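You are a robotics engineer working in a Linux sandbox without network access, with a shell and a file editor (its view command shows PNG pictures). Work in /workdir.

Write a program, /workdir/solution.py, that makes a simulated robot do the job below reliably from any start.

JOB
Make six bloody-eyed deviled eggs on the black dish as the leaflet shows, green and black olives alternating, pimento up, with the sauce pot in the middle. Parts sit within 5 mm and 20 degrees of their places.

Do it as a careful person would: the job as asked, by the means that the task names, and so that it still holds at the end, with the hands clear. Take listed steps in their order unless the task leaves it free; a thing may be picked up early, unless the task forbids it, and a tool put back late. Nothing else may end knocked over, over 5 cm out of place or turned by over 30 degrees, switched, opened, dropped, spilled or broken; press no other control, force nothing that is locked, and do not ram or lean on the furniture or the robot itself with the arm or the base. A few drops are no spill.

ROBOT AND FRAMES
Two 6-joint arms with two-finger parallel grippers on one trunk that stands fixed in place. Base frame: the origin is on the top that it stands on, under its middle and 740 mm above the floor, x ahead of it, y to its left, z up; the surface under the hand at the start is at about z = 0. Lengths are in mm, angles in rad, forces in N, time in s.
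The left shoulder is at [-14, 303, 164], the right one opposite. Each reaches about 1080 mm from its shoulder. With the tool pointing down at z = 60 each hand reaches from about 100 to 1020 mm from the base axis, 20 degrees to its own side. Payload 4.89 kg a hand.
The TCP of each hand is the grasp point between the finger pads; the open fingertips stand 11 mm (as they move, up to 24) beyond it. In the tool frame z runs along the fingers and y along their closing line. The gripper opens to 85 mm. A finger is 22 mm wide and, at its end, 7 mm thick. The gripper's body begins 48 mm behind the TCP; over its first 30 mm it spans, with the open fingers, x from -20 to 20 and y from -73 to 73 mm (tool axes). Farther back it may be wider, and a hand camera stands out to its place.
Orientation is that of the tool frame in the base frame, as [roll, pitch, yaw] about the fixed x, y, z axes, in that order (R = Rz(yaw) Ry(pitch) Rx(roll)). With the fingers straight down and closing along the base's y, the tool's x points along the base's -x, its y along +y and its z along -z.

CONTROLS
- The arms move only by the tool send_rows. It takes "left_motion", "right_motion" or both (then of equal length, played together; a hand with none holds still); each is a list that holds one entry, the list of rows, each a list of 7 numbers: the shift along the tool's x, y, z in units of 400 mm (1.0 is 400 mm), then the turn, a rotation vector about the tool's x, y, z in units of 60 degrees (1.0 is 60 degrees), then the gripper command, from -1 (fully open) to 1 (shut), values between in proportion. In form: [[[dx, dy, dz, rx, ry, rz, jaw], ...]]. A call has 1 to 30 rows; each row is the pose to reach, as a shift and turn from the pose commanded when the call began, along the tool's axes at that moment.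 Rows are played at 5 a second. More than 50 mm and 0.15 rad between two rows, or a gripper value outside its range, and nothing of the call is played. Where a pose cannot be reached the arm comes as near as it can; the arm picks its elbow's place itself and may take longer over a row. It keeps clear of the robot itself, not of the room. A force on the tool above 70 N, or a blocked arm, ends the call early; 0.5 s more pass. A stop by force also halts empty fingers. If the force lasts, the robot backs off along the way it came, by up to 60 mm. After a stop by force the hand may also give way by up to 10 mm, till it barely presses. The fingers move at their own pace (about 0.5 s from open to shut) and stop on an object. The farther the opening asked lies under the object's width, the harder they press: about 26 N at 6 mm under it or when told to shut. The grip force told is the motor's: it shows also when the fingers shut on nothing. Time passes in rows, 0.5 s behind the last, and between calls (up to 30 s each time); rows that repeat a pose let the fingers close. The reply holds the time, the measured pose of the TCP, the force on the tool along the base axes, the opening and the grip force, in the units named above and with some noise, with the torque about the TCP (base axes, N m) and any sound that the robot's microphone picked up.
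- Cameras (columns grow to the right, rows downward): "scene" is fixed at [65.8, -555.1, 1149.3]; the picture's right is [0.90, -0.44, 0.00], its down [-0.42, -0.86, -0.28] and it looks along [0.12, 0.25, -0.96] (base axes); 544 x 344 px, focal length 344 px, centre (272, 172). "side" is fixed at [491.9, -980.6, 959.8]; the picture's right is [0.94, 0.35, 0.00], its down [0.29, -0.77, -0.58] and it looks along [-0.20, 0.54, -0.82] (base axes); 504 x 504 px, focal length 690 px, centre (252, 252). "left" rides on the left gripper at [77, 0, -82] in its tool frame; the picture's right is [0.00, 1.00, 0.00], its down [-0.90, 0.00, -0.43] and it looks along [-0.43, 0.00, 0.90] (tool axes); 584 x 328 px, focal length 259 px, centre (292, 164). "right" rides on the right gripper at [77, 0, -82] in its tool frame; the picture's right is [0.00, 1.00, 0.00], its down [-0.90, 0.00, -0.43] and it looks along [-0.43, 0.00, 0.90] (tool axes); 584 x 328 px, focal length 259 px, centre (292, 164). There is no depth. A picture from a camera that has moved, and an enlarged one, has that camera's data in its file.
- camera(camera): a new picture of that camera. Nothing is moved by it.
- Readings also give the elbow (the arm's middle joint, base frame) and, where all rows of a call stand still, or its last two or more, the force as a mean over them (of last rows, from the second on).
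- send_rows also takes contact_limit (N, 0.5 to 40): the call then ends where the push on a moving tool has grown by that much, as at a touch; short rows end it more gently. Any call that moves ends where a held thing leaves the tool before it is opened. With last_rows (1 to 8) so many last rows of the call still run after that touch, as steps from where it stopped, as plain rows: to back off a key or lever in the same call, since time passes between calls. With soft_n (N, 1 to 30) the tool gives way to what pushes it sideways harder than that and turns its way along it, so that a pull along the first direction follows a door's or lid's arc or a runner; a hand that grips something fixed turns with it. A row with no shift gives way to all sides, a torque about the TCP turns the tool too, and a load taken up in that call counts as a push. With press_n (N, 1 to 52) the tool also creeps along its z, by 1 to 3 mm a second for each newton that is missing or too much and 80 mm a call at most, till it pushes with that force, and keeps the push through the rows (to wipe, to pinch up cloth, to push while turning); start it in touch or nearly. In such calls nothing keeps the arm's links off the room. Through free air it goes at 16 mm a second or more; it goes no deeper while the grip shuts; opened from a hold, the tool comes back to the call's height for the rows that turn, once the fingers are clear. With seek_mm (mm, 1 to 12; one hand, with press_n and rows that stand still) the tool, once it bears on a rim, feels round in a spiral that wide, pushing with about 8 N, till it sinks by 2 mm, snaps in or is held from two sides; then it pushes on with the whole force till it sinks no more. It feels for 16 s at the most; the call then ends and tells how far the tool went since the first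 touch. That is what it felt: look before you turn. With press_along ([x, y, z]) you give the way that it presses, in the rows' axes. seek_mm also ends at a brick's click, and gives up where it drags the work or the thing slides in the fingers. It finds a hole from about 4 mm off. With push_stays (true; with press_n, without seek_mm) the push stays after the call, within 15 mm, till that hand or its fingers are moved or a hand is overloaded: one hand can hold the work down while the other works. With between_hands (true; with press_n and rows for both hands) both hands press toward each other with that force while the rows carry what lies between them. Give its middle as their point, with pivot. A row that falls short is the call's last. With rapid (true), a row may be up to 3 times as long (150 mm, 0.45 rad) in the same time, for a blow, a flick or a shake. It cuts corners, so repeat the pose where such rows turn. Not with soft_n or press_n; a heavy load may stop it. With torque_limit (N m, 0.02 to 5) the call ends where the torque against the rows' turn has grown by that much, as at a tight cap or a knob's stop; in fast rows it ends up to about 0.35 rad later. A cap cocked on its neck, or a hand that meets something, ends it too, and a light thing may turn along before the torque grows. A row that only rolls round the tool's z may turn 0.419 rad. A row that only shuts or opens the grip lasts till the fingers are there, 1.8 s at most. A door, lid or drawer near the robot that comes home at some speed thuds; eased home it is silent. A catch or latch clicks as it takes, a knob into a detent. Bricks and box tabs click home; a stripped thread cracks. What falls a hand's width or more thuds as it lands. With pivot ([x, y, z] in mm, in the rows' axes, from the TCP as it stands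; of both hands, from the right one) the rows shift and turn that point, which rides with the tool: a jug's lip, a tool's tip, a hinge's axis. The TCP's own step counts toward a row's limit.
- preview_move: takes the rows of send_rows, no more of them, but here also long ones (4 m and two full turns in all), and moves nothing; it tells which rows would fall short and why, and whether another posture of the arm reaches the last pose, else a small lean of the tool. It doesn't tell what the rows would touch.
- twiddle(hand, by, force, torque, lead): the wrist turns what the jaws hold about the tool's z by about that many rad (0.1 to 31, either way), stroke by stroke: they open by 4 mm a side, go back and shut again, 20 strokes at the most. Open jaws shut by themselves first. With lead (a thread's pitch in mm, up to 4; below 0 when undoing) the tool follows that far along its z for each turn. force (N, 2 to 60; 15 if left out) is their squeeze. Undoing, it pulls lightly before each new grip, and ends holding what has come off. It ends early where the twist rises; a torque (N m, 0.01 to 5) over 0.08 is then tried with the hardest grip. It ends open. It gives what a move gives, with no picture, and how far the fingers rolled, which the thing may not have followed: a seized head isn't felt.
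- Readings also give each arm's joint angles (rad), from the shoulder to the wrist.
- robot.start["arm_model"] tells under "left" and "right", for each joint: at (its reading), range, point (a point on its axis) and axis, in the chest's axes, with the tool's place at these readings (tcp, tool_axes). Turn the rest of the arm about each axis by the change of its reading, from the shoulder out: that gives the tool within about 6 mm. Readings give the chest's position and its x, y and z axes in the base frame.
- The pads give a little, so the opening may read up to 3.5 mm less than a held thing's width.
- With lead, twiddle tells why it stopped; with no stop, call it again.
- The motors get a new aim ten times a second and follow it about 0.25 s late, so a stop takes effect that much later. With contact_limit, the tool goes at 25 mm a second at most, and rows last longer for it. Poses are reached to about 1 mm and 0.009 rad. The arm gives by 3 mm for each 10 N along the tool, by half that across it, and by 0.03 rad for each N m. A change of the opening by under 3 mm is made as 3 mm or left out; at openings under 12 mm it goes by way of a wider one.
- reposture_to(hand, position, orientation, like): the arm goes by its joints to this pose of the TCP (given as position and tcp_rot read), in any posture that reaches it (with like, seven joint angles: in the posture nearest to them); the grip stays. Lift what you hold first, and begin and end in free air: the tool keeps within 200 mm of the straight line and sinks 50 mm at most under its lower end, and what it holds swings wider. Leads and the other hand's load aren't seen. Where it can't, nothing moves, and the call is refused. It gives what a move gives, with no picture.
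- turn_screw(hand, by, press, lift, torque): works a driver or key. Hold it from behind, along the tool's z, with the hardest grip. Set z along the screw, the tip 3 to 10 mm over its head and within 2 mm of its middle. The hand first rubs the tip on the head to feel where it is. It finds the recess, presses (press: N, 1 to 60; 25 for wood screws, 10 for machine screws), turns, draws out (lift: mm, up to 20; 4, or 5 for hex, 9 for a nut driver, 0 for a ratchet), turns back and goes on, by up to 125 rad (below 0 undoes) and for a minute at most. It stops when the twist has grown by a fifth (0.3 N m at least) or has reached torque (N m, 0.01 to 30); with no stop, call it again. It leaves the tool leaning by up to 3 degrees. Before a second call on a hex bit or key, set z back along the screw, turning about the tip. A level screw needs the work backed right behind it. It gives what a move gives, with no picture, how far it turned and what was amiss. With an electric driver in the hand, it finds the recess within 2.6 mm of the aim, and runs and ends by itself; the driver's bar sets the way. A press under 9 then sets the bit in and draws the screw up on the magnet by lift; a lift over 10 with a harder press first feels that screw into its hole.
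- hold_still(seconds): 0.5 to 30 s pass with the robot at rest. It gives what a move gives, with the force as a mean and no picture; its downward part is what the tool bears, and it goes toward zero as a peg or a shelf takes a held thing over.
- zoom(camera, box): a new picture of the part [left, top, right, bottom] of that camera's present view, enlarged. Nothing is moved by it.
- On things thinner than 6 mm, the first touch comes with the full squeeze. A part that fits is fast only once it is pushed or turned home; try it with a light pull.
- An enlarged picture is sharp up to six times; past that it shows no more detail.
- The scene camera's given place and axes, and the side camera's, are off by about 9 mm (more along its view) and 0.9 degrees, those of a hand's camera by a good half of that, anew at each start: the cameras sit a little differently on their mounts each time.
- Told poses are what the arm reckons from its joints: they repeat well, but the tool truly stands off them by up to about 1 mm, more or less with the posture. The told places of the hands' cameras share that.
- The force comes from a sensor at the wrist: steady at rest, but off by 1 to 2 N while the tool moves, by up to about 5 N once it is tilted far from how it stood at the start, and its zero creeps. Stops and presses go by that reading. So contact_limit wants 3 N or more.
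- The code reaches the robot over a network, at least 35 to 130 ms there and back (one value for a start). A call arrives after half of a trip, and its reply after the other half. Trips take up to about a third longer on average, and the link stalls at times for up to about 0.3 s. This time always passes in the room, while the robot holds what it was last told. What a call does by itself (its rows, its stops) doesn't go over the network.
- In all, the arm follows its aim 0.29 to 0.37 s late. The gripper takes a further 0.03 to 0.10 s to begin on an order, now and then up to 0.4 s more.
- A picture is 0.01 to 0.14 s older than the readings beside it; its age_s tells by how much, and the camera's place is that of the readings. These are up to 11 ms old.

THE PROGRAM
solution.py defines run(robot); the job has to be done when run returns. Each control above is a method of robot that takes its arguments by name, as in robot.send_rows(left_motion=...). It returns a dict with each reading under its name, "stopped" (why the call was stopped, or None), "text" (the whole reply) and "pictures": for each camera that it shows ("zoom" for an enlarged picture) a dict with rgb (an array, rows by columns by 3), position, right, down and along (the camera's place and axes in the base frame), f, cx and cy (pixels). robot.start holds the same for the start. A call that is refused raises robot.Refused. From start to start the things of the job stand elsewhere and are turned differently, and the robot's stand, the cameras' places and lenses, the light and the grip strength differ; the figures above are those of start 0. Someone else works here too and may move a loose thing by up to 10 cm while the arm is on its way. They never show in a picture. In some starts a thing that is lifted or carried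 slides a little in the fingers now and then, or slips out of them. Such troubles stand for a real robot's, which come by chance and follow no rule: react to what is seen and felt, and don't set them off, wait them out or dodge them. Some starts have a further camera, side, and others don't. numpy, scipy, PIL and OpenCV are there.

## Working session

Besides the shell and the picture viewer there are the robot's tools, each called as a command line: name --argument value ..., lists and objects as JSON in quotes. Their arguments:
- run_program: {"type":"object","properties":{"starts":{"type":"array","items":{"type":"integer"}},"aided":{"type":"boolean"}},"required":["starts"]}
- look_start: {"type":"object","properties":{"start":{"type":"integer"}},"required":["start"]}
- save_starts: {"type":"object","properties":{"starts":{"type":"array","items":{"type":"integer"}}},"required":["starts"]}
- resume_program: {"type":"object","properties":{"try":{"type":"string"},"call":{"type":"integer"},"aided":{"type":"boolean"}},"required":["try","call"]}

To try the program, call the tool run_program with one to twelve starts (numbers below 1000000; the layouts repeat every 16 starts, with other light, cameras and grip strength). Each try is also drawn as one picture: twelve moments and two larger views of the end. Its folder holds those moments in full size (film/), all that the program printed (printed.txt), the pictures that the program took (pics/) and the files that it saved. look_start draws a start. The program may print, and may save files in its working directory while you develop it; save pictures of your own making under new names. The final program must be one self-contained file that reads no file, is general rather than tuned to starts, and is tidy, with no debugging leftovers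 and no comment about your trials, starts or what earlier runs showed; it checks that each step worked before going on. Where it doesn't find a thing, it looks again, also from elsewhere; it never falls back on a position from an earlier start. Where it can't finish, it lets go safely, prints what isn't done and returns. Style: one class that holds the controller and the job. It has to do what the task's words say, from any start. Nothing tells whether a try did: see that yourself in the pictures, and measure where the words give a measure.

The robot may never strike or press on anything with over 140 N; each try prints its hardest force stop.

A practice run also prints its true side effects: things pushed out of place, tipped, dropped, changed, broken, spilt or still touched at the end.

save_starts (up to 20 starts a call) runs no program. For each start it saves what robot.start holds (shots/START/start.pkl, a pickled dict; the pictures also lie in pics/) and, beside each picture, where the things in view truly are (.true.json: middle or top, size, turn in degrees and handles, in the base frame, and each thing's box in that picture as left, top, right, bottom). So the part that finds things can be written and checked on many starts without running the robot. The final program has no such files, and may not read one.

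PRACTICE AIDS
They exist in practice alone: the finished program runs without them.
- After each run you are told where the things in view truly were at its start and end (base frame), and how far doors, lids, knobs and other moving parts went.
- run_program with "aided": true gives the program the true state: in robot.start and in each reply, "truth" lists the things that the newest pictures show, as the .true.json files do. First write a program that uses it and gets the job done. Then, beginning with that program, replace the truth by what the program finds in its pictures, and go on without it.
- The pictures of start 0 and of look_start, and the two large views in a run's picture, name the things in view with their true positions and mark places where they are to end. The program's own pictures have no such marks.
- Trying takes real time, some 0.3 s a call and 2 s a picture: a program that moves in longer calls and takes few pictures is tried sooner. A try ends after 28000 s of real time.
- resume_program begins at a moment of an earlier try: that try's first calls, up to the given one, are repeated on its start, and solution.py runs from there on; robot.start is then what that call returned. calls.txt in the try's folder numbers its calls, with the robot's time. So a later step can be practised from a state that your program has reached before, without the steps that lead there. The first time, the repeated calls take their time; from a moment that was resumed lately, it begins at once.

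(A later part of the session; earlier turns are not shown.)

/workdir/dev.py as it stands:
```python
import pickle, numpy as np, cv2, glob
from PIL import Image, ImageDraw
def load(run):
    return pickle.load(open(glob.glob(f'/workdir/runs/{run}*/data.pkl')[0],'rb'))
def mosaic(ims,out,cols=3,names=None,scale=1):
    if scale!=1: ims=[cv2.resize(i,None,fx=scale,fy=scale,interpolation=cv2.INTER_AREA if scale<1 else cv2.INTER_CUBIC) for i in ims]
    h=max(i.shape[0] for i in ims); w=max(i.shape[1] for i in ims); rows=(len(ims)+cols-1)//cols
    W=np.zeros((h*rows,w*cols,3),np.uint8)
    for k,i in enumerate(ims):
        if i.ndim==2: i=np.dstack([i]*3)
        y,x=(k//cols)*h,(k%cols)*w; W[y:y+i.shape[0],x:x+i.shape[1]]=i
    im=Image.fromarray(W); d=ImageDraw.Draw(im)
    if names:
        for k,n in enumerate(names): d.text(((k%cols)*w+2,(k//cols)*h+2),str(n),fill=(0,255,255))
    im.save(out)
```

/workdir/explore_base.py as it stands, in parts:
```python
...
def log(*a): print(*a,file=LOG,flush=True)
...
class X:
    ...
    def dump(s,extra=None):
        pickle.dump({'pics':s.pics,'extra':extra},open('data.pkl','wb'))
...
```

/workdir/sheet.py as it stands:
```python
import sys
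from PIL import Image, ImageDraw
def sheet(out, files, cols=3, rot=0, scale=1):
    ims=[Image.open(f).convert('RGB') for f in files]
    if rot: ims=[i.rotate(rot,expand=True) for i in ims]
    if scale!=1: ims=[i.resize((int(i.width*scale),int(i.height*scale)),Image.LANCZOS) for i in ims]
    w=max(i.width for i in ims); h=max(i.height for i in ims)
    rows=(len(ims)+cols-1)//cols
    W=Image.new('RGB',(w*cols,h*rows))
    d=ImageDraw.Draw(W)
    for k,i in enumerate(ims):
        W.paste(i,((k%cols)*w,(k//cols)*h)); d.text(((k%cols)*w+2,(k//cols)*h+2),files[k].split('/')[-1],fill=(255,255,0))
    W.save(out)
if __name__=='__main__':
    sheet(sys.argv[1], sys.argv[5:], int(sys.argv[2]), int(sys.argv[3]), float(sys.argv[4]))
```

View /workdir/view/a.png

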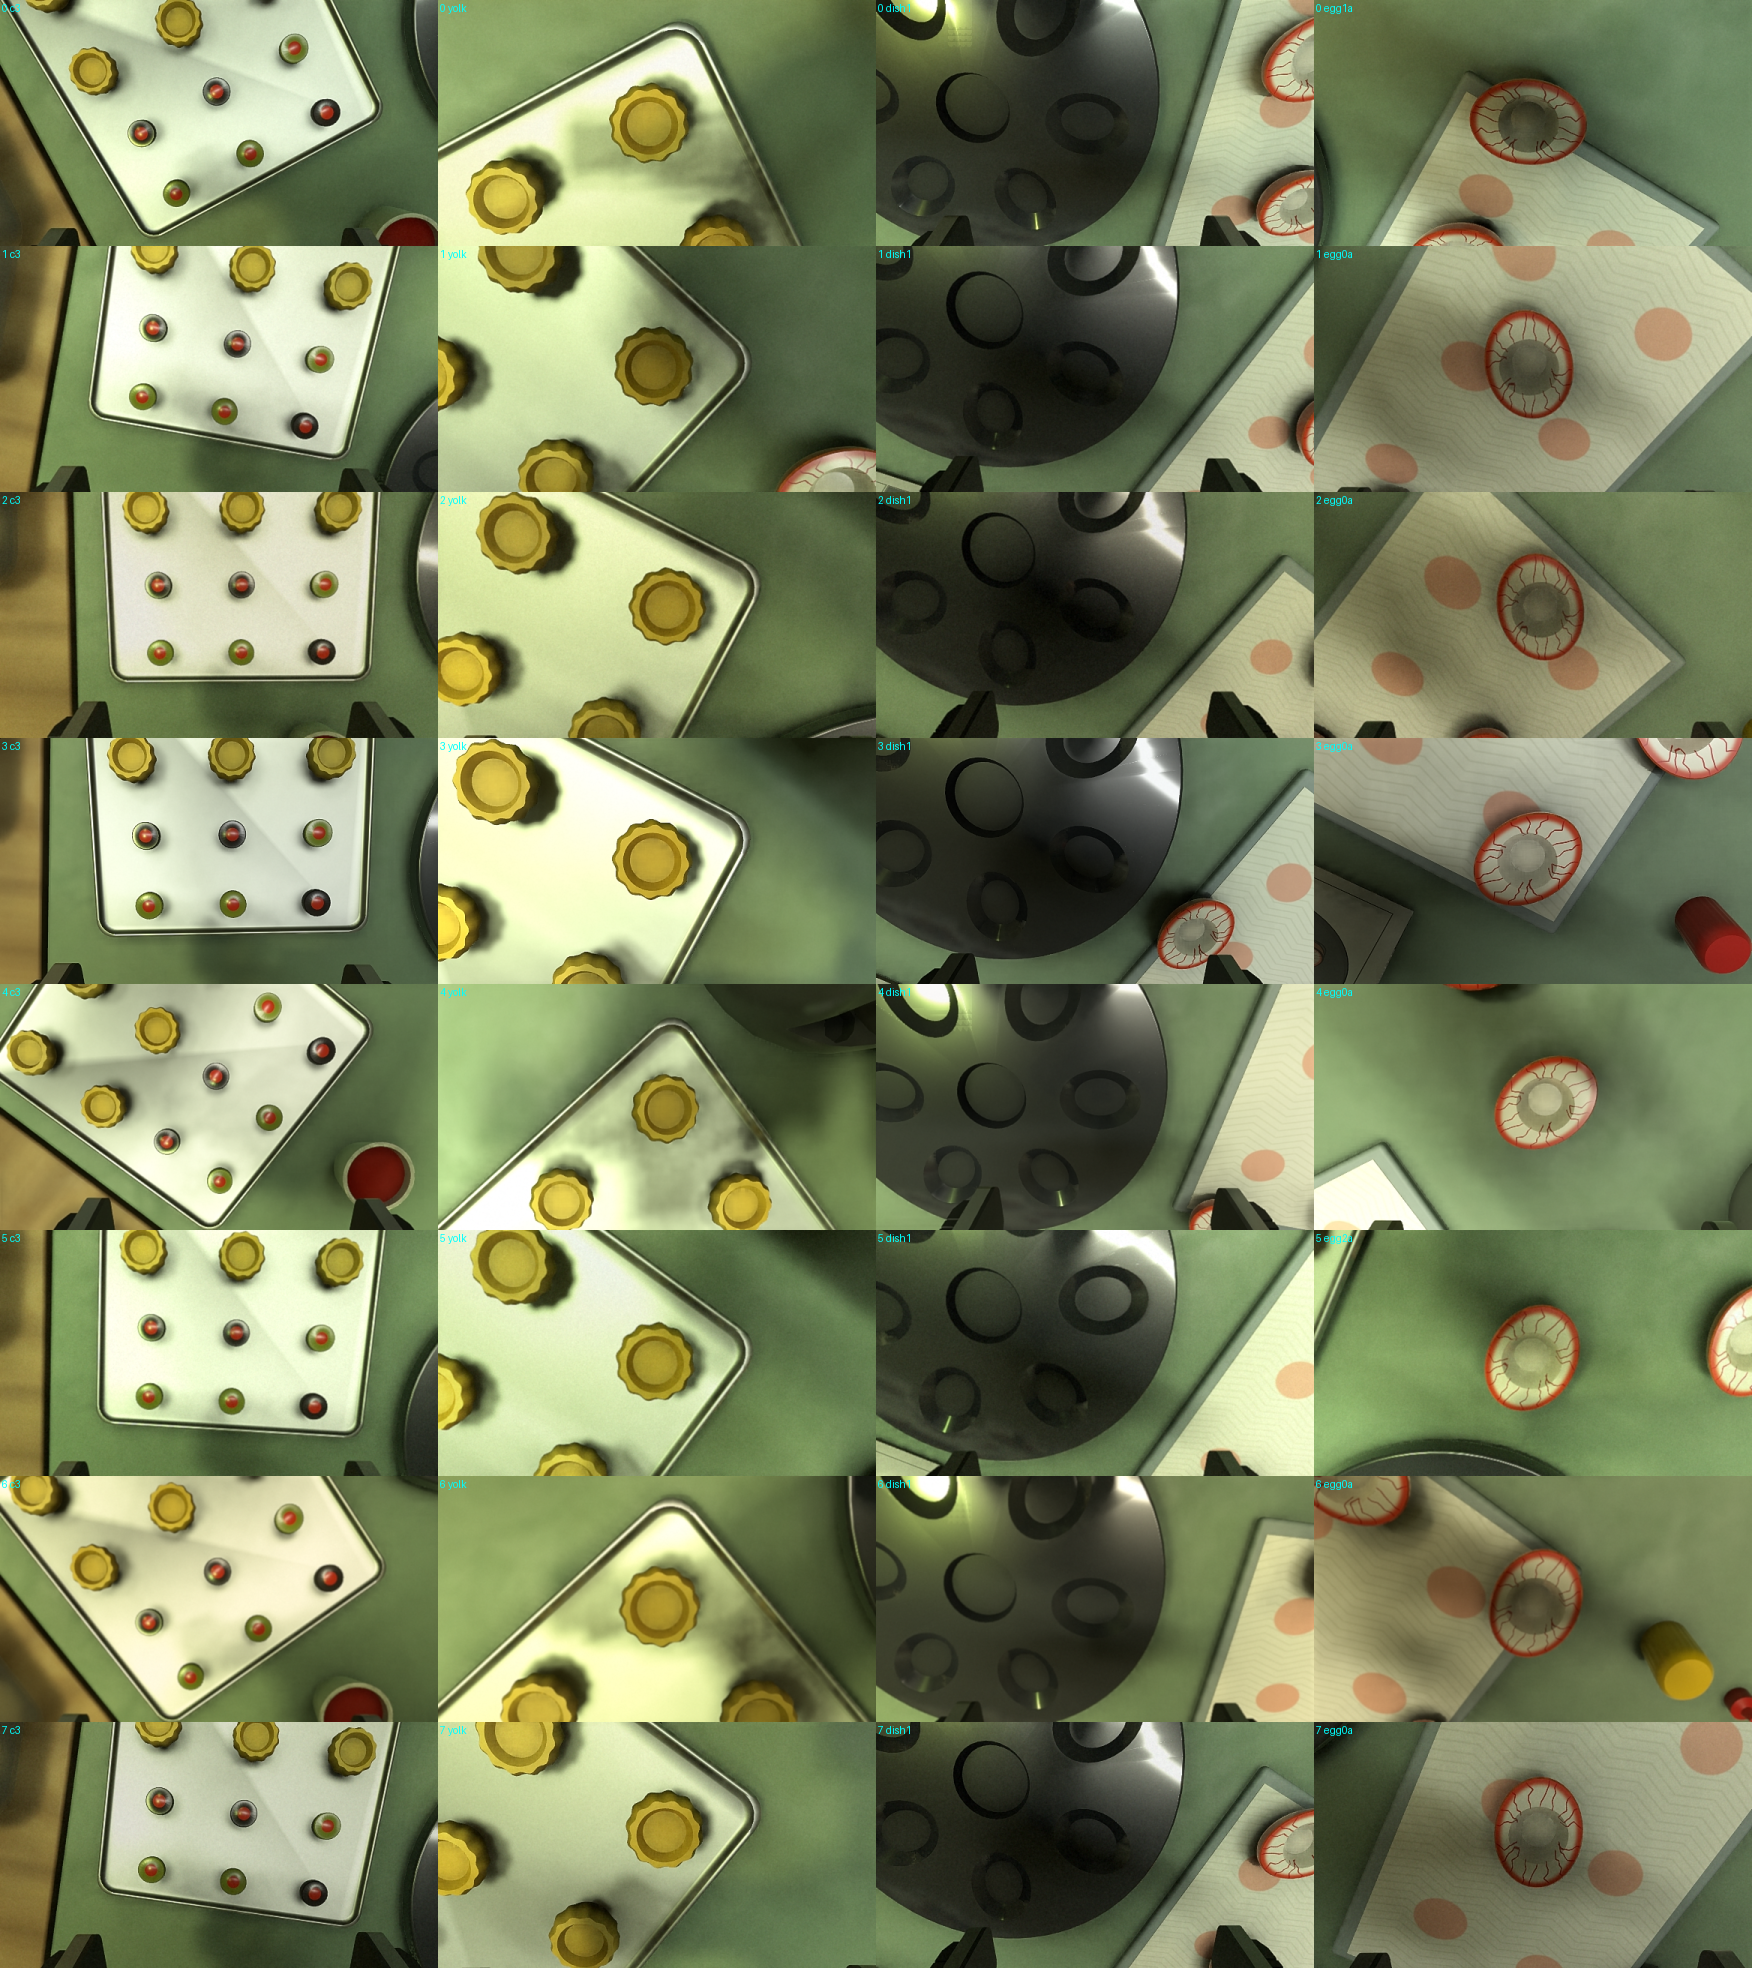

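```bash
cd /workdir; cat > t_cal.py <<'EOF'
from dev import *
from scipy.spatial.transform import Rotation as Rot
from scipy.optimize import least_squares
np.set_printoptions(precision=2,suppress=True,linewidth=200)
def cam(p,c):
    A=np.c_[p['right'],p['down'],p['along']]
    return p['position']+A@c[:3], A@Rot.from_rotvec(c[3:6]).as_matrix()
def proj(p,c,X):
    o,A=cam(p,c); d=(X-o)@A
    return d[...,:2]/d[...,2:]*p['f']+[p['cx'],p['cy']]
def back(p,c,uv,z):
    o,A=cam(p,c); r=A@np.r_[(uv[0]-p['cx'])/p['f'],(uv[1]-p['cy'])/p['f'],1]
    return o+r*(z-o[2])/r[2]
def dots(p):
    im=cv2.GaussianBlur(p['rgb'].astype(np.float32),(0,0),0.8)
    red=(im[...,0]-np.maximum(im[...,1],im[...,2]))/(im[...,0]+12)
    m=(red>0.33).astype(np.uint8)
    out=[]
    for c in cv2.findContours(m,cv2.RETR_EXTERNAL,cv2.CHAIN_APPROX_NONE)[0]:
        h=cv2.convexHull(c); M=cv2.moments(h)
        if M['m00']<10: continue
        uv=np.array([M['m10'],M['m01']])/M['m00']+0.5
        P=np.array([back(p,np.zeros(6),q+0.5,18) for q in h[:,0]])
        a=cv2.contourArea(P[:,:2].astype(np.float32))
        if 22<a<75 and np.ptp(P,axis=0).max()<12: out.append((uv,back(p,np.zeros(6),uv,18),a))
    return out
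cals={}
for s in range(8):
    D=load('007_start%d'%s); d=D['pics']
    V=[d[k] for k in d if k[0]=='c']
    T=np.array([t['centre'] for t in D['extra'] if 'olive' in t['name']])
    obs=[]; pts=[o[1] for o in dots(V[0]) if np.linalg.norm(o[1][:2]-T.mean(0)[:2])<90]
    for i,p in enumerate(V):
        for uv,P,a in dots(p):
            e=np.linalg.norm(np.array(pts)-P,axis=1)
            if e.min()<22: obs.append((i,e.argmin(),uv))
    def res(x):
        X=np.c_[x[7:].reshape(-1,2),np.full(len(pts),x[6])]
        return np.concatenate([(proj(V[i],x,X[j])-uv) for i,j,uv in obs])
    x0=np.r_[np.zeros(6),18,np.array(pts)[:,:2].ravel()]
    r=least_squares(res,x0,loss='soft_l1',f_scale=0.7,x_scale='jac'); x=r.x
    X=x[7:].reshape(-1,2); e=np.array([X[np.linalg.norm(X-t[:2],axis=1).argmin()]-t[:2] for t in T])
    print(s,V[0]['f'],d['s0a']['f'],len(pts),len(obs),'t',x[:3],'rot deg',np.degrees(x[3:6]),'z %.2f'%x[6],'rms %.2f'%r.fun.std(),'err',e.mean(0),e.std(0))
    cals[s]=x[:6]
pickle.dump(cals,open('cals.pkl','wb'))
EOF
python3 t_cal.py
```

```text
0 464.2 259.0 6 36 t [ 0.89 -0.91 -1.83] rot deg [ 0.14  0.61 -1.42] z 18.85 rms 0.23 err [0.67 0.75] [0.97 0.54]
1 466.7 259.0 6 36 t [ 1.57 -2.55 -9.24] rot deg [-0.96  0.31 -1.28] z 20.04 rms 0.35 err [ 0.61 -0.28] [0.93 0.8 ]
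2 465.3 259.0 6 36 t [ -3.03   3.81 -17.69] rot deg [ 0.01 -0.04 -1.24] z 20.17 rms 0.34 err [-0.31  1.05] [1.39 1.14]
3 464.2 259.0 6 36 t [ 1.46  0.71 -2.9 ] rot deg [ 0.39  0.45 -2.77] z 19.05 rms 0.36 err [ 0.01 -0.75] [2.08 0.97]
4 466.7 259.0 6 35 t [-6.05  2.48 -7.58] rot deg [ 0.16  0.21 -2.  ] z 19.01 rms 0.42 err [ 0.49 -0.5 ] [1.24 0.93]
5 466.7 259.0 6 35 t [  0.77  -4.49 -11.71] rot deg [-0.26  0.12 -1.98] z 20.36 rms 0.38 err [0.49 0.74] [1.9  1.52]
6 464.2 259.0 5 28 t [-0.6  -5.28  0.26] rot deg [-0.47  0.04 -2.99] z 19.27 rms 0.36 err [-0.69 -0.31] [2.   1.12]
7 465.3 259.0 6 36 t [-0.59  4.53 -9.52] rot deg [ 0.03 -0.38 -1.17] z 20.03 rms 0.34 err [-0.07  0.46] [1.68 0.9 ]
```

```bash
cd /workdir; python3 - <<'EOF'
s=open('t_cal.py').read()
s=s[:s.index('cals={}')].replace("M['m00']<10","M['m00']<5").replace('22<a<75','12<a<75')
s+='''
import sys
cals={}
for s in range(8):
  for mode in (0,1):
    D=load('007_start%d'%s); d=D['pics']
    V=[d[k] for k in d if k[0]=='c']+[d['green'],d['black']]+[d[k] for k in d if k[0]=='s']
    T=np.array([t['centre'] for t in D['extra'] if 'olive' in t['name']])
    obs=[]; pts=[o[1] for o in dots(V[0]) if np.linalg.norm(o[1][:2]-T.mean(0)[:2])<90]
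    for i,p in enumerate(V):
        for uv,P,a in dots(p):
            e=np.linalg.norm(np.array(pts)-P,axis=1)
            if e.min()<22: obs.append((i,e.argmin(),uv))
    def pr(p,x,X):
        o,A=cam(p,x); d=(X-o)@A; n=d[:2]/d[2]
        if mode: n=n*(1+x[7]*(n@n)+x[8])
        return n*p['f']+[p['cx'],p['cy']]
    def res(x):
        X=np.c_[x[9:].reshape(-1,2),np.full(len(pts),x[6])]
        return np.concatenate([(pr(V[i],x,X[j])-uv)/0.4 for i,j,uv in obs]+[x[:3]/5,x[3:6]/.01,x[7:9]/.1])
    x0=np.r_[np.zeros(6),18,0,0,np.array(pts)[:,:2].ravel()]
    r=least_squares(res,x0,loss='soft_l1',f_scale=1.5,x_scale='jac'); x=r.x
    X=x[9:].reshape(-1,2); e=np.array([X[np.linalg.norm(X-t[:2],axis=1).argmin()]-t[:2] for t in T])
    print(s,len(obs),'t',x[:3],'rot',np.degrees(x[3:6]),'z %.2f'%x[6],'k %.4f f %.4f'%tuple(x[7:9]),'rms %.2f'%(r.fun.std()*.4),'err',e.mean(0),e.std(0))
    if not mode: cals[s]=x[:6]
pickle.dump(cals,open('cals.pkl','wb'))
'''
open('t_cal.py','w').write(s)
EOF
python3 t_cal.py
```

```text
0 82 t [2.52 0.42 2.26] rot [ 0.49  0.15 -0.19] z 17.99 k -0.0000 f 0.0000 rms 0.50 err [0.85 0.77] [0.18 0.29]
0 82 t [ 2.17  0.8  -0.74] rot [ 0.58  0.23 -0.22] z 18.01 k -0.0073 f 0.0144 rms 0.43 err [0.79 0.75] [0.19 0.33]
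1 86 t [-0.46 -0.99 -2.65] rot [-0.52  0.67 -0.55] z 18.37 k 0.0000 f -0.0000 rms 0.63 err [ 0.55 -0.45] [0.11 0.28]
1 86 t [-0.5  -0.68 -4.66] rot [-0.44  0.68 -0.54] z 18.40 k -0.0036 f 0.0093 rms 0.60 err [ 0.55 -0.49] [0.11 0.27]
2 99 t [-2.56  4.88 -7.53] rot [ 0.45 -0.21 -0.19] z 18.46 k -0.0000 f -0.0000 rms 0.58 err [-0.34  0.98] [0.18 0.15]
2 99 t [ -2.58   5.18 -10.36] rot [ 0.52 -0.2  -0.2 ] z 18.47 k -0.0061 f 0.0124 rms 0.54 err [-0.38  0.93] [0.17 0.13]
3 94 t [-0.41  0.89  0.42] rot [ 0.48  0.61 -0.31] z 18.23 k 0.0000 f 0.0000 rms 0.57 err [-0.02 -0.87] [0.26 0.33]
3 94 t [-0.49  1.54 -2.89] rot [ 0.63  0.62 -0.31] z 18.35 k -0.0044 f 0.0142 rms 0.51 err [-0.02 -0.94] [0.25 0.29]
4 62 t [-5.54  2.76 -7.9 ] rot [ 0.22 -0.07 -0.28] z 18.35 k -0.0000 f 0.0000 rms 0.63 err [ 0.55 -0.41] [0.28 0.21]
4 62 t [ -5.44   3.31 -10.98] rot [ 0.34 -0.09 -0.27] z 18.41 k -0.0012 f 0.0122 rms 0.57 err [ 0.57 -0.4 ] [0.26 0.21]
5 74 t [ 0.48 -1.82 -0.39] rot [0.49 0.03 0.01] z 18.23 k -0.0000 f 0.0000 rms 0.67 err [0.57 0.64] [0.14 0.44]
5 74 t [ 0.47 -1.42 -2.96] rot [0.59 0.03 0.02] z 18.25 k -0.0057 f 0.0125 rms 0.63 err [0.57 0.6 ] [0.16 0.45]
6 58 t [-0.75 -4.55  1.12] rot [-0.29 -0.17 -0.09] z 18.44 k 0.0000 f -0.0000 rms 0.47 err [-0.79 -0.33] [0.13 0.19]
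6 58 t [-0.9  -4.39 -0.42] rot [-0.24 -0.14 -0.09] z 18.45 k -0.0035 f 0.0071 rms 0.46 err [-0.82 -0.33] [0.14 0.17]
7 103 t [-2.97  4.03 -2.48] rot [ 0.08 -0.07  0.61] z 18.95 k -0.0000 f 0.0000 rms 0.71 err [-0.15  0.41] [0.32 0.41]
7 103 t [-3.07  4.64 -6.38] rot [ 0.23 -0.05  0.6 ] z 18.87 k -0.0048 f 0.0166 rms 0.58 err [-0.18  0.32] [0.32 0.35]
```

```bash
cd /workdir; cat > t_sift.py <<'EOF'
from dev import *
from scipy.spatial.transform import Rotation as Rot
from scipy.optimize import least_squares
import itertools
np.set_printoptions(precision=2,suppress=True,linewidth=200)
cals=pickle.load(open('cals.pkl','rb'))
sift=cv2.SIFT_create(nfeatures=1500,contrastThreshold=0.02,enable_precise_upscale=True)
def rays(p,x,uv):
    A=np.c_[p['right'],p['down'],p['along']]
    o=p['position']+A@x[:3]; A=A@Rot.from_rotvec(x[3:6]).as_matrix()
    n=(uv-[p['cx']+x[8],p['cy']+x[9]])/p['f']; n=n/(1+x[6]*(n*n).sum(1,keepdims=True)+x[7])
    r=np.c_[n,np.ones(len(n))]@A.T
    return o,r/np.linalg.norm(r,axis=1,keepdims=True)
def epi(a,b,x,ua,ub):
    oa,ra=rays(a,x,ua); ob,rb=rays(b,x,ub); t=(ob-oa)/np.linalg.norm(ob-oa)
    na=np.cross(t,ra); nb=np.cross(t,rb)
    return (na*rb).sum(1)/np.sqrt((na*na).sum(1)+(nb*nb).sum(1))*259
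for s in (0,2,3,5,7):
    d=load('007_start%d'%s)['pics']; V=[d[k] for k in d if k[0]=='s' or k=='dish0']
    F=[]
    for p in V:
        g=cv2.cvtColor(p['rgb'],cv2.COLOR_RGB2GRAY); m=np.full(g.shape,255,np.uint8); m[205:,:215]=0; m[205:,370:]=0
        k,de=sift.detectAndCompute(g,m); F.append((np.array([a.pt for a in k])+0.5,de))
    x0=np.r_[cals[s],0,0,0,0]; M=[]
    for i,j in itertools.combinations(range(len(V)),2):
        if np.linalg.norm(V[i]['position']-V[j]['position'])>420: continue
        mm=[m[0] for m in cv2.BFMatcher().knnMatch(F[i][1],F[j][1],k=2) if m[0].distance<0.65*m[1].distance]
        if len(mm)<8: continue
        ua=F[i][0][[m.queryIdx for m in mm]]; ub=F[j][0][[m.trainIdx for m in mm]]
        ok=np.abs(epi(V[i],V[j],x0,ua,ub))<3
        if ok.sum()>6: M.append((i,j,ua[ok][:60],ub[ok][:60]))
    for free in (0,1):
        def res(x):
            return np.concatenate([epi(V[i],V[j],x,a,b)/0.3 for i,j,a,b in M]+[x[:3]/5,x[3:6]/.01,x[6:8]/(.1 if free else 1e-6),x[8:]/1e-4])
        r=least_squares(res,x0,loss='soft_l1',x_scale='jac'); x=r.x
        print(s,len(r.fun),'t',x[:3],'rot',np.degrees(x[3:6]),'k %.4f f %.4f'%tuple(x[6:8]),'med %.3f'%(np.median(np.abs(r.fun))*.3))
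EOF
python3 t_sift.py
```

```text
0 876 t [2.62 0.7  0.76] rot [ 0.48  0.04 -0.13] k 0.0000 f 0.0000 med 0.215
0 876 t [  2.19  -0.79 -14.06] rot [ 0.34  0.1  -0.13] k 0.0022 f 0.0435 med 0.207
2 1019 t [-3.19  5.12 -8.05] rot [ 0.5  -0.21 -0.1 ] k 0.0000 f 0.0000 med 0.203
2 1019 t [ -2.54   5.21 -13.73] rot [ 0.6  -0.29 -0.12] k 0.0013 f 0.0150 med 0.203
3 773 t [-0.73  0.39 -1.56] rot [ 0.24  0.58 -0.24] k 0.0000 f 0.0000 med 0.177
3 773 t [ -0.01  -0.31 -10.9 ] rot [ 0.22  0.49 -0.25] k 0.0006 f 0.0276 med 0.166
5 1046 t [-0.76 -3.06 -1.79] rot [0.31 0.07 0.1 ] k 0.0000 f 0.0000 med 0.202
5 1046 t [-0.14 -3.61 -6.99] rot [ 0.28 -0.01  0.09] k -0.0003 f 0.0149 med 0.208
7 728 t [-1.31  5.42 -5.64] rot [ 0.19 -0.24  0.59] k -0.0000 f 0.0000 med 0.247
7 728 t [ -3.84   4.21 -85.86] rot [0.1  0.04 0.64] k 0.0095 f 0.2019 med 0.235
```

```bash
cd /workdir; cat > t_fing.py <<'EOF'
from dev import *
from scipy.spatial.transform import Rotation as Rot
cals=pickle.load(open('cals.pkl','rb'))
ims=[]
for s in (0,2,4):
    d=load('007_start%d'%s)['pics']; V=[d[k] for k in d if k[0]=='s']
    med=np.median([p['rgb'] for p in V],0).astype(np.uint8)
    print(np.mean([p['tool'][1].T@(p['position']-p['tool'][0]) for p in V],0), np.round(np.mean([p['tool'][1].T@np.c_[p['right'],p['down'],p['along']] for p in V],0),4).tolist())
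    A=np.array([[0,1,0],[-.902,0,-.4319],[-.4319,0,.902]]).T; x=cals[s]
    o=np.array([76.5,0,-81.5])+A@x[:3]; A=A@Rot.from_rotvec(x[3:6]).as_matrix()
    for sg,u0 in ((-1,130),(1,364)):
        big=cv2.resize(np.clip(med[195:328,u0:u0+90]*1.8,0,255).astype(np.uint8),None,fx=4,fy=4,interpolation=cv2.INTER_CUBIC)
        P=np.array([[11,49.6,11],[11,42.6,11],[-11,42.6,11],[-11,42.6,-26]])*[1,sg,1]
        q=(P-o)@A; uv=(q[:,:2]/q[:,2:]*259+[292-u0,164-195])*4-.5
        cv2.polylines(big,[np.round(uv*16).astype(np.int32)],False,(255,0,0),1,cv2.LINE_AA,4)
        ims.append(big)
mosaic(ims,'view/a.png',6,scale=0.8)
EOF
python3 t_fing.py
```

```text
[ 76.50203214  -0.17647969 -81.48918644] [[-0.001, -0.9023, -0.4311], [1.0, -0.0009, -0.0004], [-0.0001, -0.4311, 0.9023]]
[ 77.11919806   0.27419653 -81.20667725] [[-0.0011, -0.9025, -0.4307], [1.0, -0.0016, 0.0008], [-0.0014, -0.4307, 0.9025]]
[ 76.32166978  -0.3746604  -81.4442145 ] [[-0.0004, -0.903, -0.4297], [1.0, -0.0, -0.0009], [0.0008, -0.4297, 0.903]]
```

View /workdir/view/a.png

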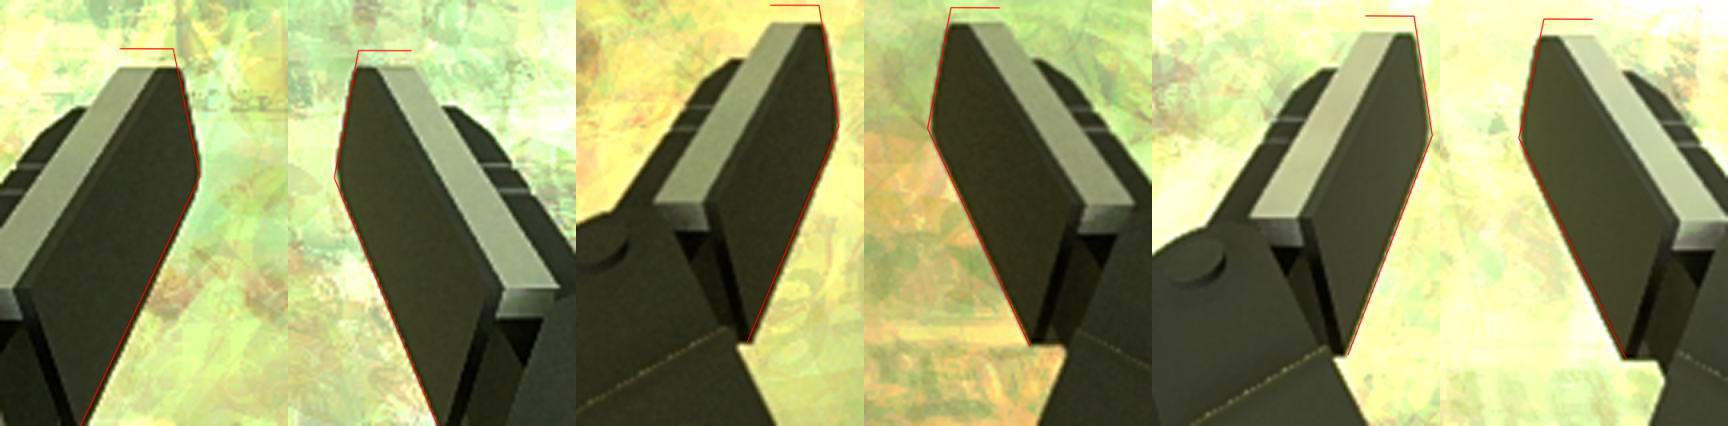

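```bash
cd /workdir; cat >> dev.py <<'EOF'
from scipy.spatial.transform import Rotation as Rot
np.set_printoptions(precision=2,suppress=True,linewidth=200)
def cam(p,c):
    A=np.c_[p['right'],p['down'],p['along']]
    return p['position']+A@c[:3], A@Rot.from_rotvec(c[3:6]).as_matrix()
def proj(p,c,X):
    o,A=cam(p,c); d=(X-o)@A
    return d[...,:2]/d[...,2:]*p['f']+[p['cx'],p['cy']]
def rect(p,c,ctr,yaw,half,res):
    g=np.arange(-half,half+1e-6,res); x,y=np.meshgrid(g,-g)
    X=np.dstack([ctr[0]+x*np.cos(yaw)-y*np.sin(yaw),ctr[1]+x*np.sin(yaw)+y*np.cos(yaw),np.full_like(x,ctr[2])])
    uv=(proj(p,c,X)-.5).astype(np.float32)
    return cv2.remap(p['rgb'],uv[...,0],uv[...,1],cv2.INTER_CUBIC)
def grid(im,half,res,step):
    im=im.copy()
    for a in np.arange(-(half//step)*step,half+1,step):
        k=int(round((a+half)/res))
        if k>=im.shape[0]: continue
        c=im.shape[0]//2; w=6 if a else 12
        im[c-w:c+w,k]=(0,255,255); im[k,c-w:c+w]=(0,255,255)
    return im
EOF
cat > t_geo.py <<'EOF'
from dev import *
cals=pickle.load(open('cals.pkl','rb'))
ims=[]
off={0:(.85,.77),3:(0,-.87),5:(.57,.64),6:(-.8,-.33)}
for s in (3,6):
    D=load('007_start%d'%s); d=D['pics']; T=D['extra']; o=np.r_[off[s],0]
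    ims.append(grid(np.clip(rect(d['dish0'],cals[s],np.r_[T[0]['centre'][:2],15]+o,np.radians(T[0]['yaw']),120,.5)*1.8,0,255).astype(np.uint8),120,.5,10))
    eg=[t for t in T if 'egg half' in t['name']]
    k=[k for k in d if k.startswith('egg') and k[-1]=='b'][0]; t=eg[int(k[3])]
    ims.append(grid(rect(d[k],cals[s],d[k]['target']+o,np.radians(t['yaw']),36,.15),36,.15,5))
    ims.append(grid(rect(d['yolk'],cals[s],d['yolk']['target']+o,0,18,.075),18,.075,2))
    ims.append(grid(rect(d['green'],cals[s],d['green']['target']+o,0,12,.05),12,.05,1))
mosaic(ims,'view/a.png',4,scale=0.9)
EOF
python3 t_geo.py
```

```text
(no output)
```

View /workdir/view/a.png

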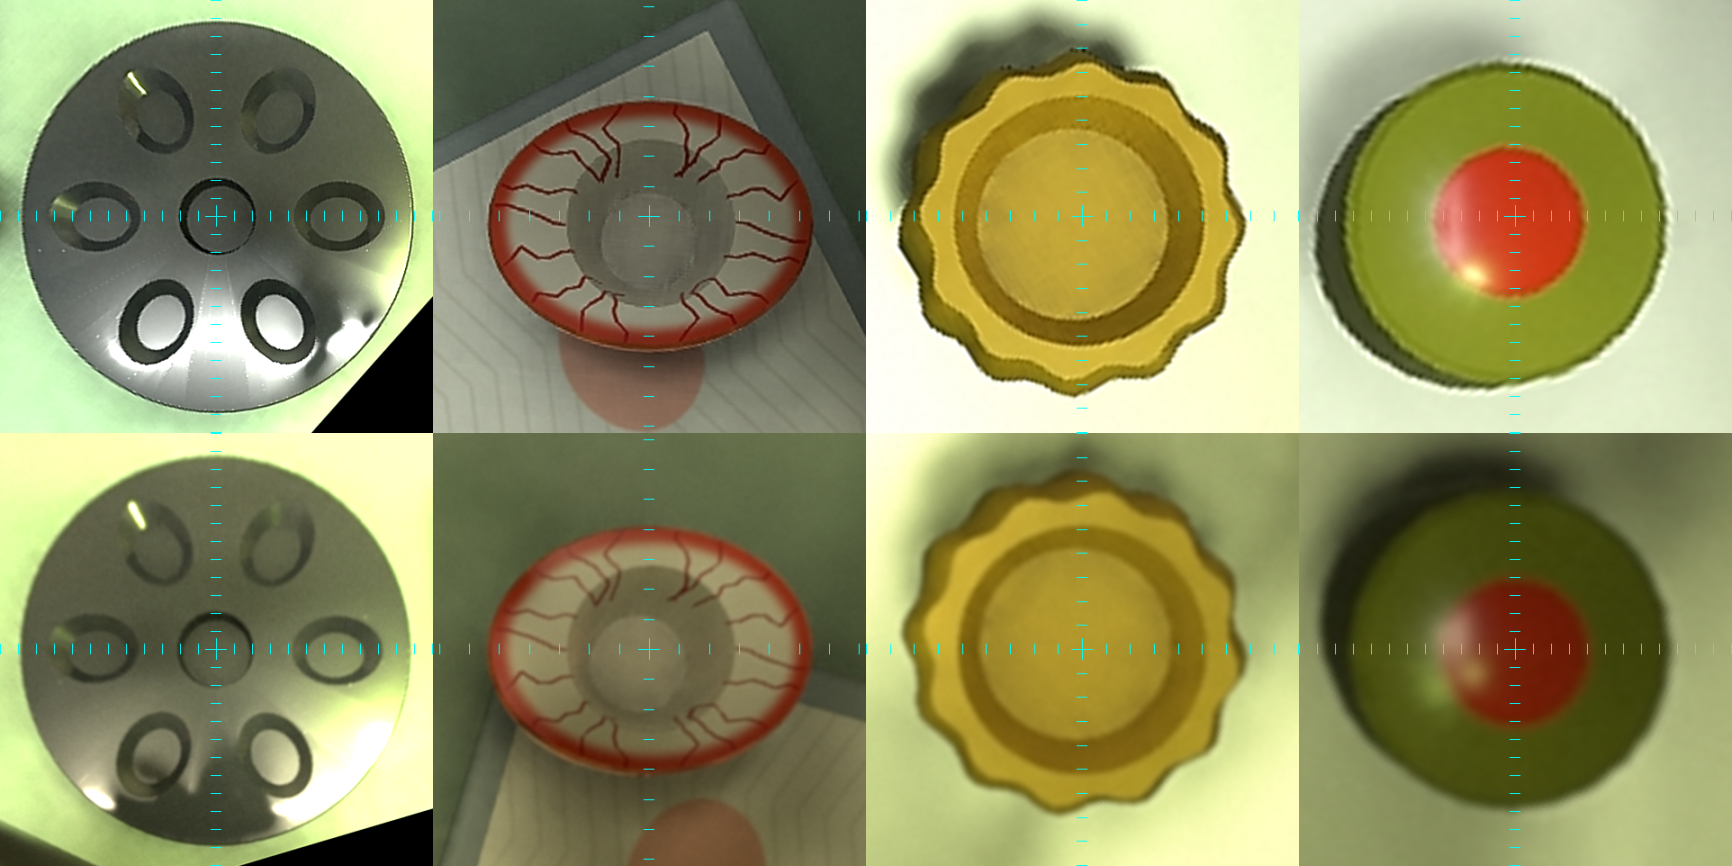

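```bash
cd /workdir; cat > t_stereo.py <<'EOF'
from dev import *
import time
from scipy import ndimage
cals=pickle.load(open('cals.pkl','rb'))
def fingers():
    m=np.zeros((328,584),np.uint8)
    P=np.array([[0,328],[0,280],[90,250],[150,196],[204,196],[220,245],[180,328]])
    cv2.fillPoly(m,[P,P*[-1,1]+[584,0]],1); return m
FM=fingers()
def cloud(a,b,c):
    oa,Aa=cam(a,c); ob,Ab=cam(b,c)
    if (ob-oa)@Aa[:,0]<0: a,b,oa,ob,Aa,Ab=b,a,ob,oa,Ab,Aa
    B=np.linalg.norm(ob-oa); x=(ob-oa)/B; y=np.cross(Aa[:,2],x); y/=np.linalg.norm(y); A=np.c_[x,y,np.cross(x,y)]
    K=np.array([[a['f'],0,a['cx']-.5],[0,a['f'],a['cy']-.5],[0,0,1]])
    N=112; g=[];ms=[]
    for p,Ap in ((a,Aa),(b,Ab)):
        H=K@A.T@Ap@np.linalg.inv(K)
        im=cv2.GaussianBlur(p['rgb'],(0,0),.6)
        g.append(cv2.warpPerspective(im,H,(584,328),borderMode=cv2.BORDER_REPLICATE)); ms.append(cv2.warpPerspective(1-FM,H,(584,328),flags=cv2.INTER_NEAREST))
    sg=cv2.StereoSGBM_create(0,N,5,P1=600,P2=4000,disp12MaxDiff=1,uniquenessRatio=12,speckleWindowSize=60,speckleRange=1,mode=cv2.STEREO_SGBM_MODE_HH4)
    pad=[cv2.copyMakeBorder(i,0,0,N,0,cv2.BORDER_CONSTANT) for i in g]
    d=sg.compute(*pad)[:,N:].astype(np.float32)/16
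    v,u=np.mgrid[:328,:584].astype(np.float32)
    L=[np.log(cv2.cvtColor(i,cv2.COLOR_RGB2GRAY).astype(np.float32)+20) for i in g]
    Lb=cv2.remap(L[1],u-d,v,cv2.INTER_LINEAR)
    box=lambda z: cv2.blur(z,(7,7))
    ga,gb=cv2.Sobel(L[0],-1,1,0)/8,cv2.Sobel(Lb,-1,1,0)/8
    ncc=box(ga*gb)/np.sqrt(box(ga*ga)*box(gb*gb)+1e-9)
    ok=(d>8)&(ms[0]>0)&(cv2.remap(ms[1],u-d,v,cv2.INTER_NEAREST)>0)&(u-d>4)&(ncc>.8)&(np.abs(ga)>.02)
    z=K[0,0]*B/d[ok]
    return oa+np.c_[(u[ok]-K[0,2])/K[0,0]*z,(v[ok]-K[1,2])/K[0,0]*z,z]@A.T
ims=[]
for s in (0,1,3,4,6,7):
    D=load('007_start%d'%s); d=D['pics']; t=time.time()
    Hs=[]
    for k in range(10):
        P=cloud(d['s%da'%k],d['s%db'%k],cals[s])
        i=((P[:,0]+150)/6).astype(int); j=((P[:,1]+900)/6).astype(int); ok=(i>=0)&(i<160)&(j>=0)&(j<230)&(P[:,2]>-15)
        H=np.full((160,230),-20.); np.maximum.at(H,(i[ok],j[ok]),P[ok,2]); Hs.append(H)
    H=np.max(Hs,0); print(s,time.time()-t)
    im=cv2.applyColorMap((np.sqrt(np.clip(H,0,300)/300)*255).astype(np.uint8),cv2.COLORMAP_TURBO)[...,::-1].copy(); im[H<-19]=0
    im=cv2.resize(im,None,fx=2.5,fy=2.5,interpolation=cv2.INTER_NEAREST)
    for t in D['extra']:
        if 'egg' in t['name']: cv2.circle(im,(int((t['centre'][1]+900)/6*2.5),int((t['centre'][0]+150)/6*2.5)),int(t['size'][0]/2/6*2.5)+3,(255,255,255),1)
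    ims.append(im[::-1,::-1])
mosaic(ims,'view/a.png',3)
EOF
python3 t_stereo.py
```

```text
0 0.9234049320220947
1 0.8689897060394287
3 0.8611512184143066
4 0.8585844039916992
6 0.9655849933624268
7 0.9264919757843018
```

View /workdir/view/a.png

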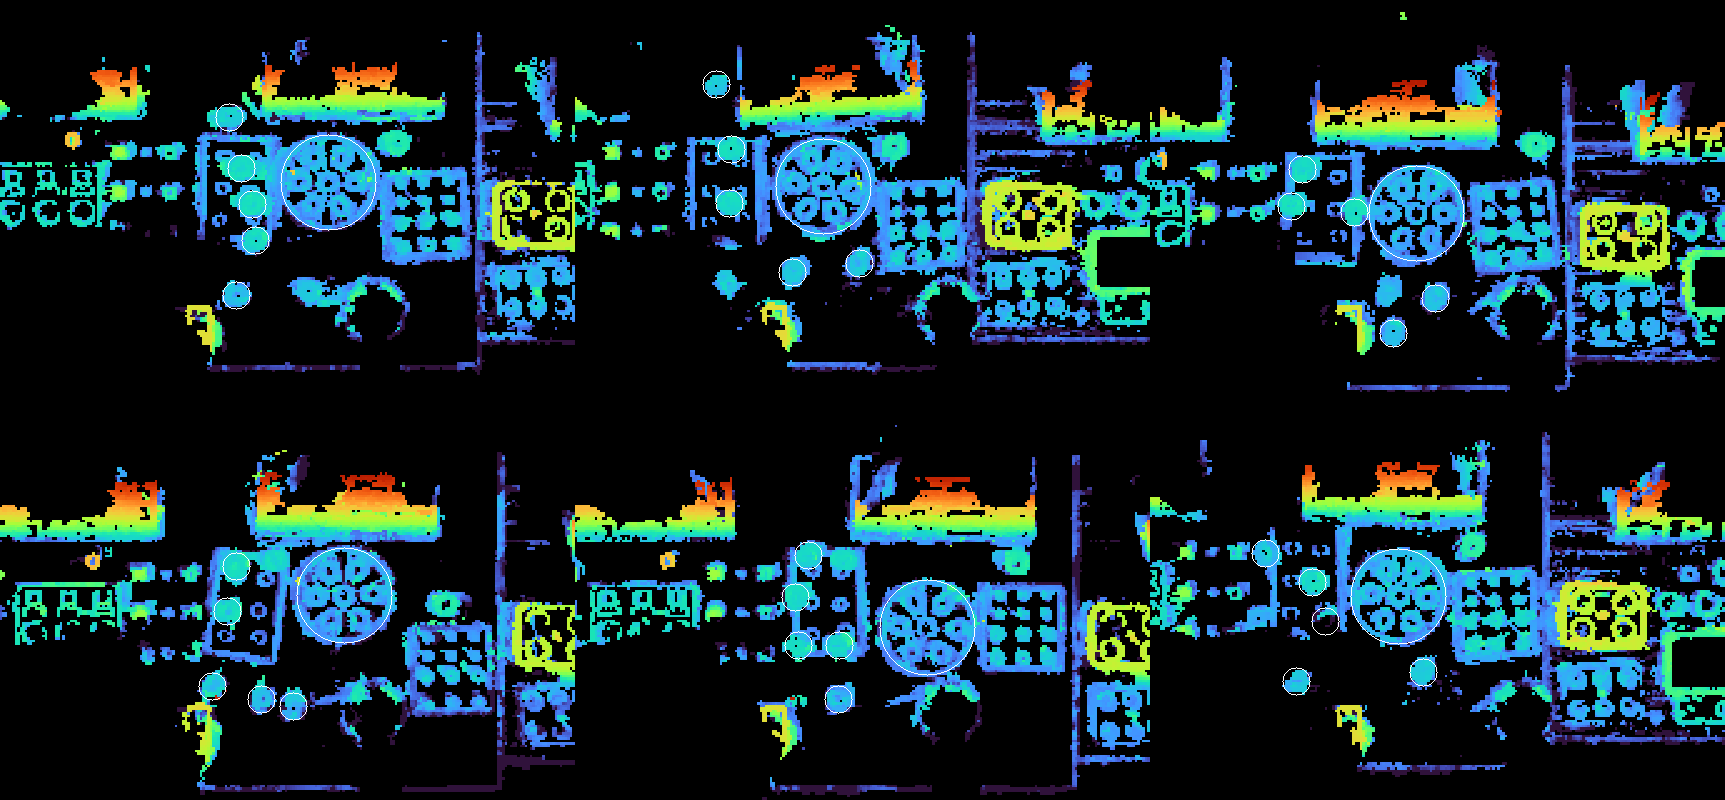

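```bash
cd /workdir; cat > t_col.py <<'EOF'
from dev import *
cals=pickle.load(open('cals.pkl','rb'))
S={}
t=np.linspace(0,2*np.pi,24,endpoint=False)
for s in range(8):
    D=load('007_start%d'%s); d=D['pics']
    for k,p in d.items():
        L=np.log(cv2.GaussianBlur(p['rgb'].astype(np.float32),(0,0),.6)+10)
        for th in D['extra']:
            n=th['name']; c=np.r_[th['centre'][:2],th['foot_top_z'][1]]; y=np.radians(th['yaw'])
            rings={'dyed egg half':[('band',25.7,19.5),('face',19,15.5),('floor',4,4)],'yolk ball':[('top',11.5,11.5),('floor',4,4)],'green olive':[('pim',2,2),('ring',6.5,6.5)],'black olive':[('pim',2,2),('ring',6.5,6.5)],'deviled egg dish':[('top',100,100),('out',120,120)]}[n]
            for nm,a,b in rings:
                X=c+np.c_[a*np.cos(t),b*np.sin(t),0*t]@Rot.from_euler('z',y).as_matrix().T
                uv=proj(p,cals[s],X)
                if uv.min()<3 or uv[:,0].max()>580 or uv[:,1].max()>(205 if k[0]=='s' else 280) or ((X-p['position'])@p['along']).min()<50: continue
                v=cv2.remap(L,(uv[None,:,0]-.5).astype(np.float32),(uv[None,:,1]-.5).astype(np.float32),cv2.INTER_LINEAR)[0]
                S.setdefault((n,nm,'far' if k[0]=='s' else 'near'),[]).append(np.median(np.c_[v[:,0]-v[:,1],v[:,1]-v[:,2],v.mean(1)],0))
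for k,v in sorted(S.items()):
    v=np.array(v); print('%-18s %-6s %-5s'%k,len(v),'red',np.percentile(v[:,0],[0,5,50,95,100]),'yel',np.percentile(v[:,1],[0,5,50,95,100]),'lum',np.percentile(v[:,2],[0,50,100]))
EOF
python3 t_col.py
```

```text
black olive        pim    far   158 red [0.3  0.33 0.52 0.87 0.9 ] yel [0.17 0.23 0.35 0.55 0.61] lum [4.37 4.88 5.16]
black olive        pim    near  118 red [0.47 0.5  0.72 1.1  1.2 ] yel [0.17 0.27 0.44 0.69 0.84] lum [3.68 4.64 5.03]
black olive        ring   far   146 red [0.   0.02 0.08 0.33 0.39] yel [0.1  0.16 0.27 0.42 0.62] lum [3.94 4.85 5.22]
black olive        ring   near  116 red [-0.08 -0.06 -0.01  0.07  0.1 ] yel [0.07 0.13 0.26 0.45 0.55] lum [3.31 4.51 5.09]
deviled egg dish   out    far   16 red [-0.19 -0.19 -0.15 -0.11 -0.11] yel [0.34 0.34 0.4  0.47 0.47] lum [4.81 4.93 5.2 ]
deviled egg dish   top    far   23 red [-0.1  -0.08 -0.05 -0.01  0.  ] yel [0.06 0.06 0.21 0.31 0.33] lum [4.11 4.28 4.82]
deviled egg dish   top    near  8 red [-0.07 -0.07 -0.05 -0.02 -0.02] yel [0.1  0.11 0.16 0.24 0.26] lum [3.96 4.1  4.26]
dyed egg half      band   far   195 red [0.01 0.08 0.28 0.38 0.5 ] yel [0.07 0.14 0.33 0.43 0.47] lum [4.55 5.01 5.45]
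dyed egg half      band   near  68 red [-0.11  0.15  0.75  0.93  0.97] yel [0.19 0.26 0.46 0.62 0.65] lum [3.94 4.26 4.98]
dyed egg half      face   far   209 red [-0.01  0.01  0.05  0.12  0.19] yel [0.03 0.07 0.19 0.29 0.31] lum [4.9  5.41 5.57]
dyed egg half      face   near  68 red [-0.03 -0.01  0.03  0.08  0.24] yel [0.15 0.18 0.27 0.35 0.36] lum [4.41 4.96 5.41]
dyed egg half      floor  far   231 red [-0.06 -0.04 -0.    0.06  0.07] yel [0.01 0.08 0.22 0.33 0.37] lum [4.67 5.29 5.57]
dyed egg half      floor  near  72 red [-0.05 -0.03  0.01  0.07  0.07] yel [0.12 0.15 0.26 0.36 0.4 ] lum [4.15 4.85 5.39]
green olive        pim    far   289 red [0.19 0.25 0.42 0.68 0.78] yel [0.31 0.38 0.69 1.04 1.15] lum [4.33 4.83 5.19]
green olive        pim    near  169 red [0.39 0.48 0.8  1.15 1.2 ] yel [0.24 0.29 0.5  0.88 1.19] lum [3.73 4.48 5.14]
green olive        ring   far   286 red [-0.08 -0.04 -0.01  0.04  0.07] yel [0.28 0.35 0.54 0.89 0.93] lum [4.59 5.07 5.41]
green olive        ring   near  160 red [-0.17 -0.13 -0.08 -0.03 -0.02] yel [0.39 0.5  0.8  1.23 1.29] lum [3.95 4.72 5.27]
yolk ball          floor  far   281 red [0.   0.03 0.08 0.14 0.18] yel [0.63 0.76 0.89 1.08 1.27] lum [3.85 5.12 5.36]
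yolk ball          floor  near  155 red [0.02 0.06 0.11 0.15 0.16] yel [0.81 0.86 0.97 1.09 1.18] lum [4.34 4.92 5.28]
yolk ball          top    far   276 red [-0.    0.01  0.06  0.1   0.14] yel [0.45 0.5  0.67 0.83 0.97] lum [4.37 5.16 5.42]
yolk ball          top    near  125 red [0.01 0.03 0.09 0.14 0.15] yel [0.71 0.75 0.9  1.07 1.13] lum [4.41 4.99 5.31]
```

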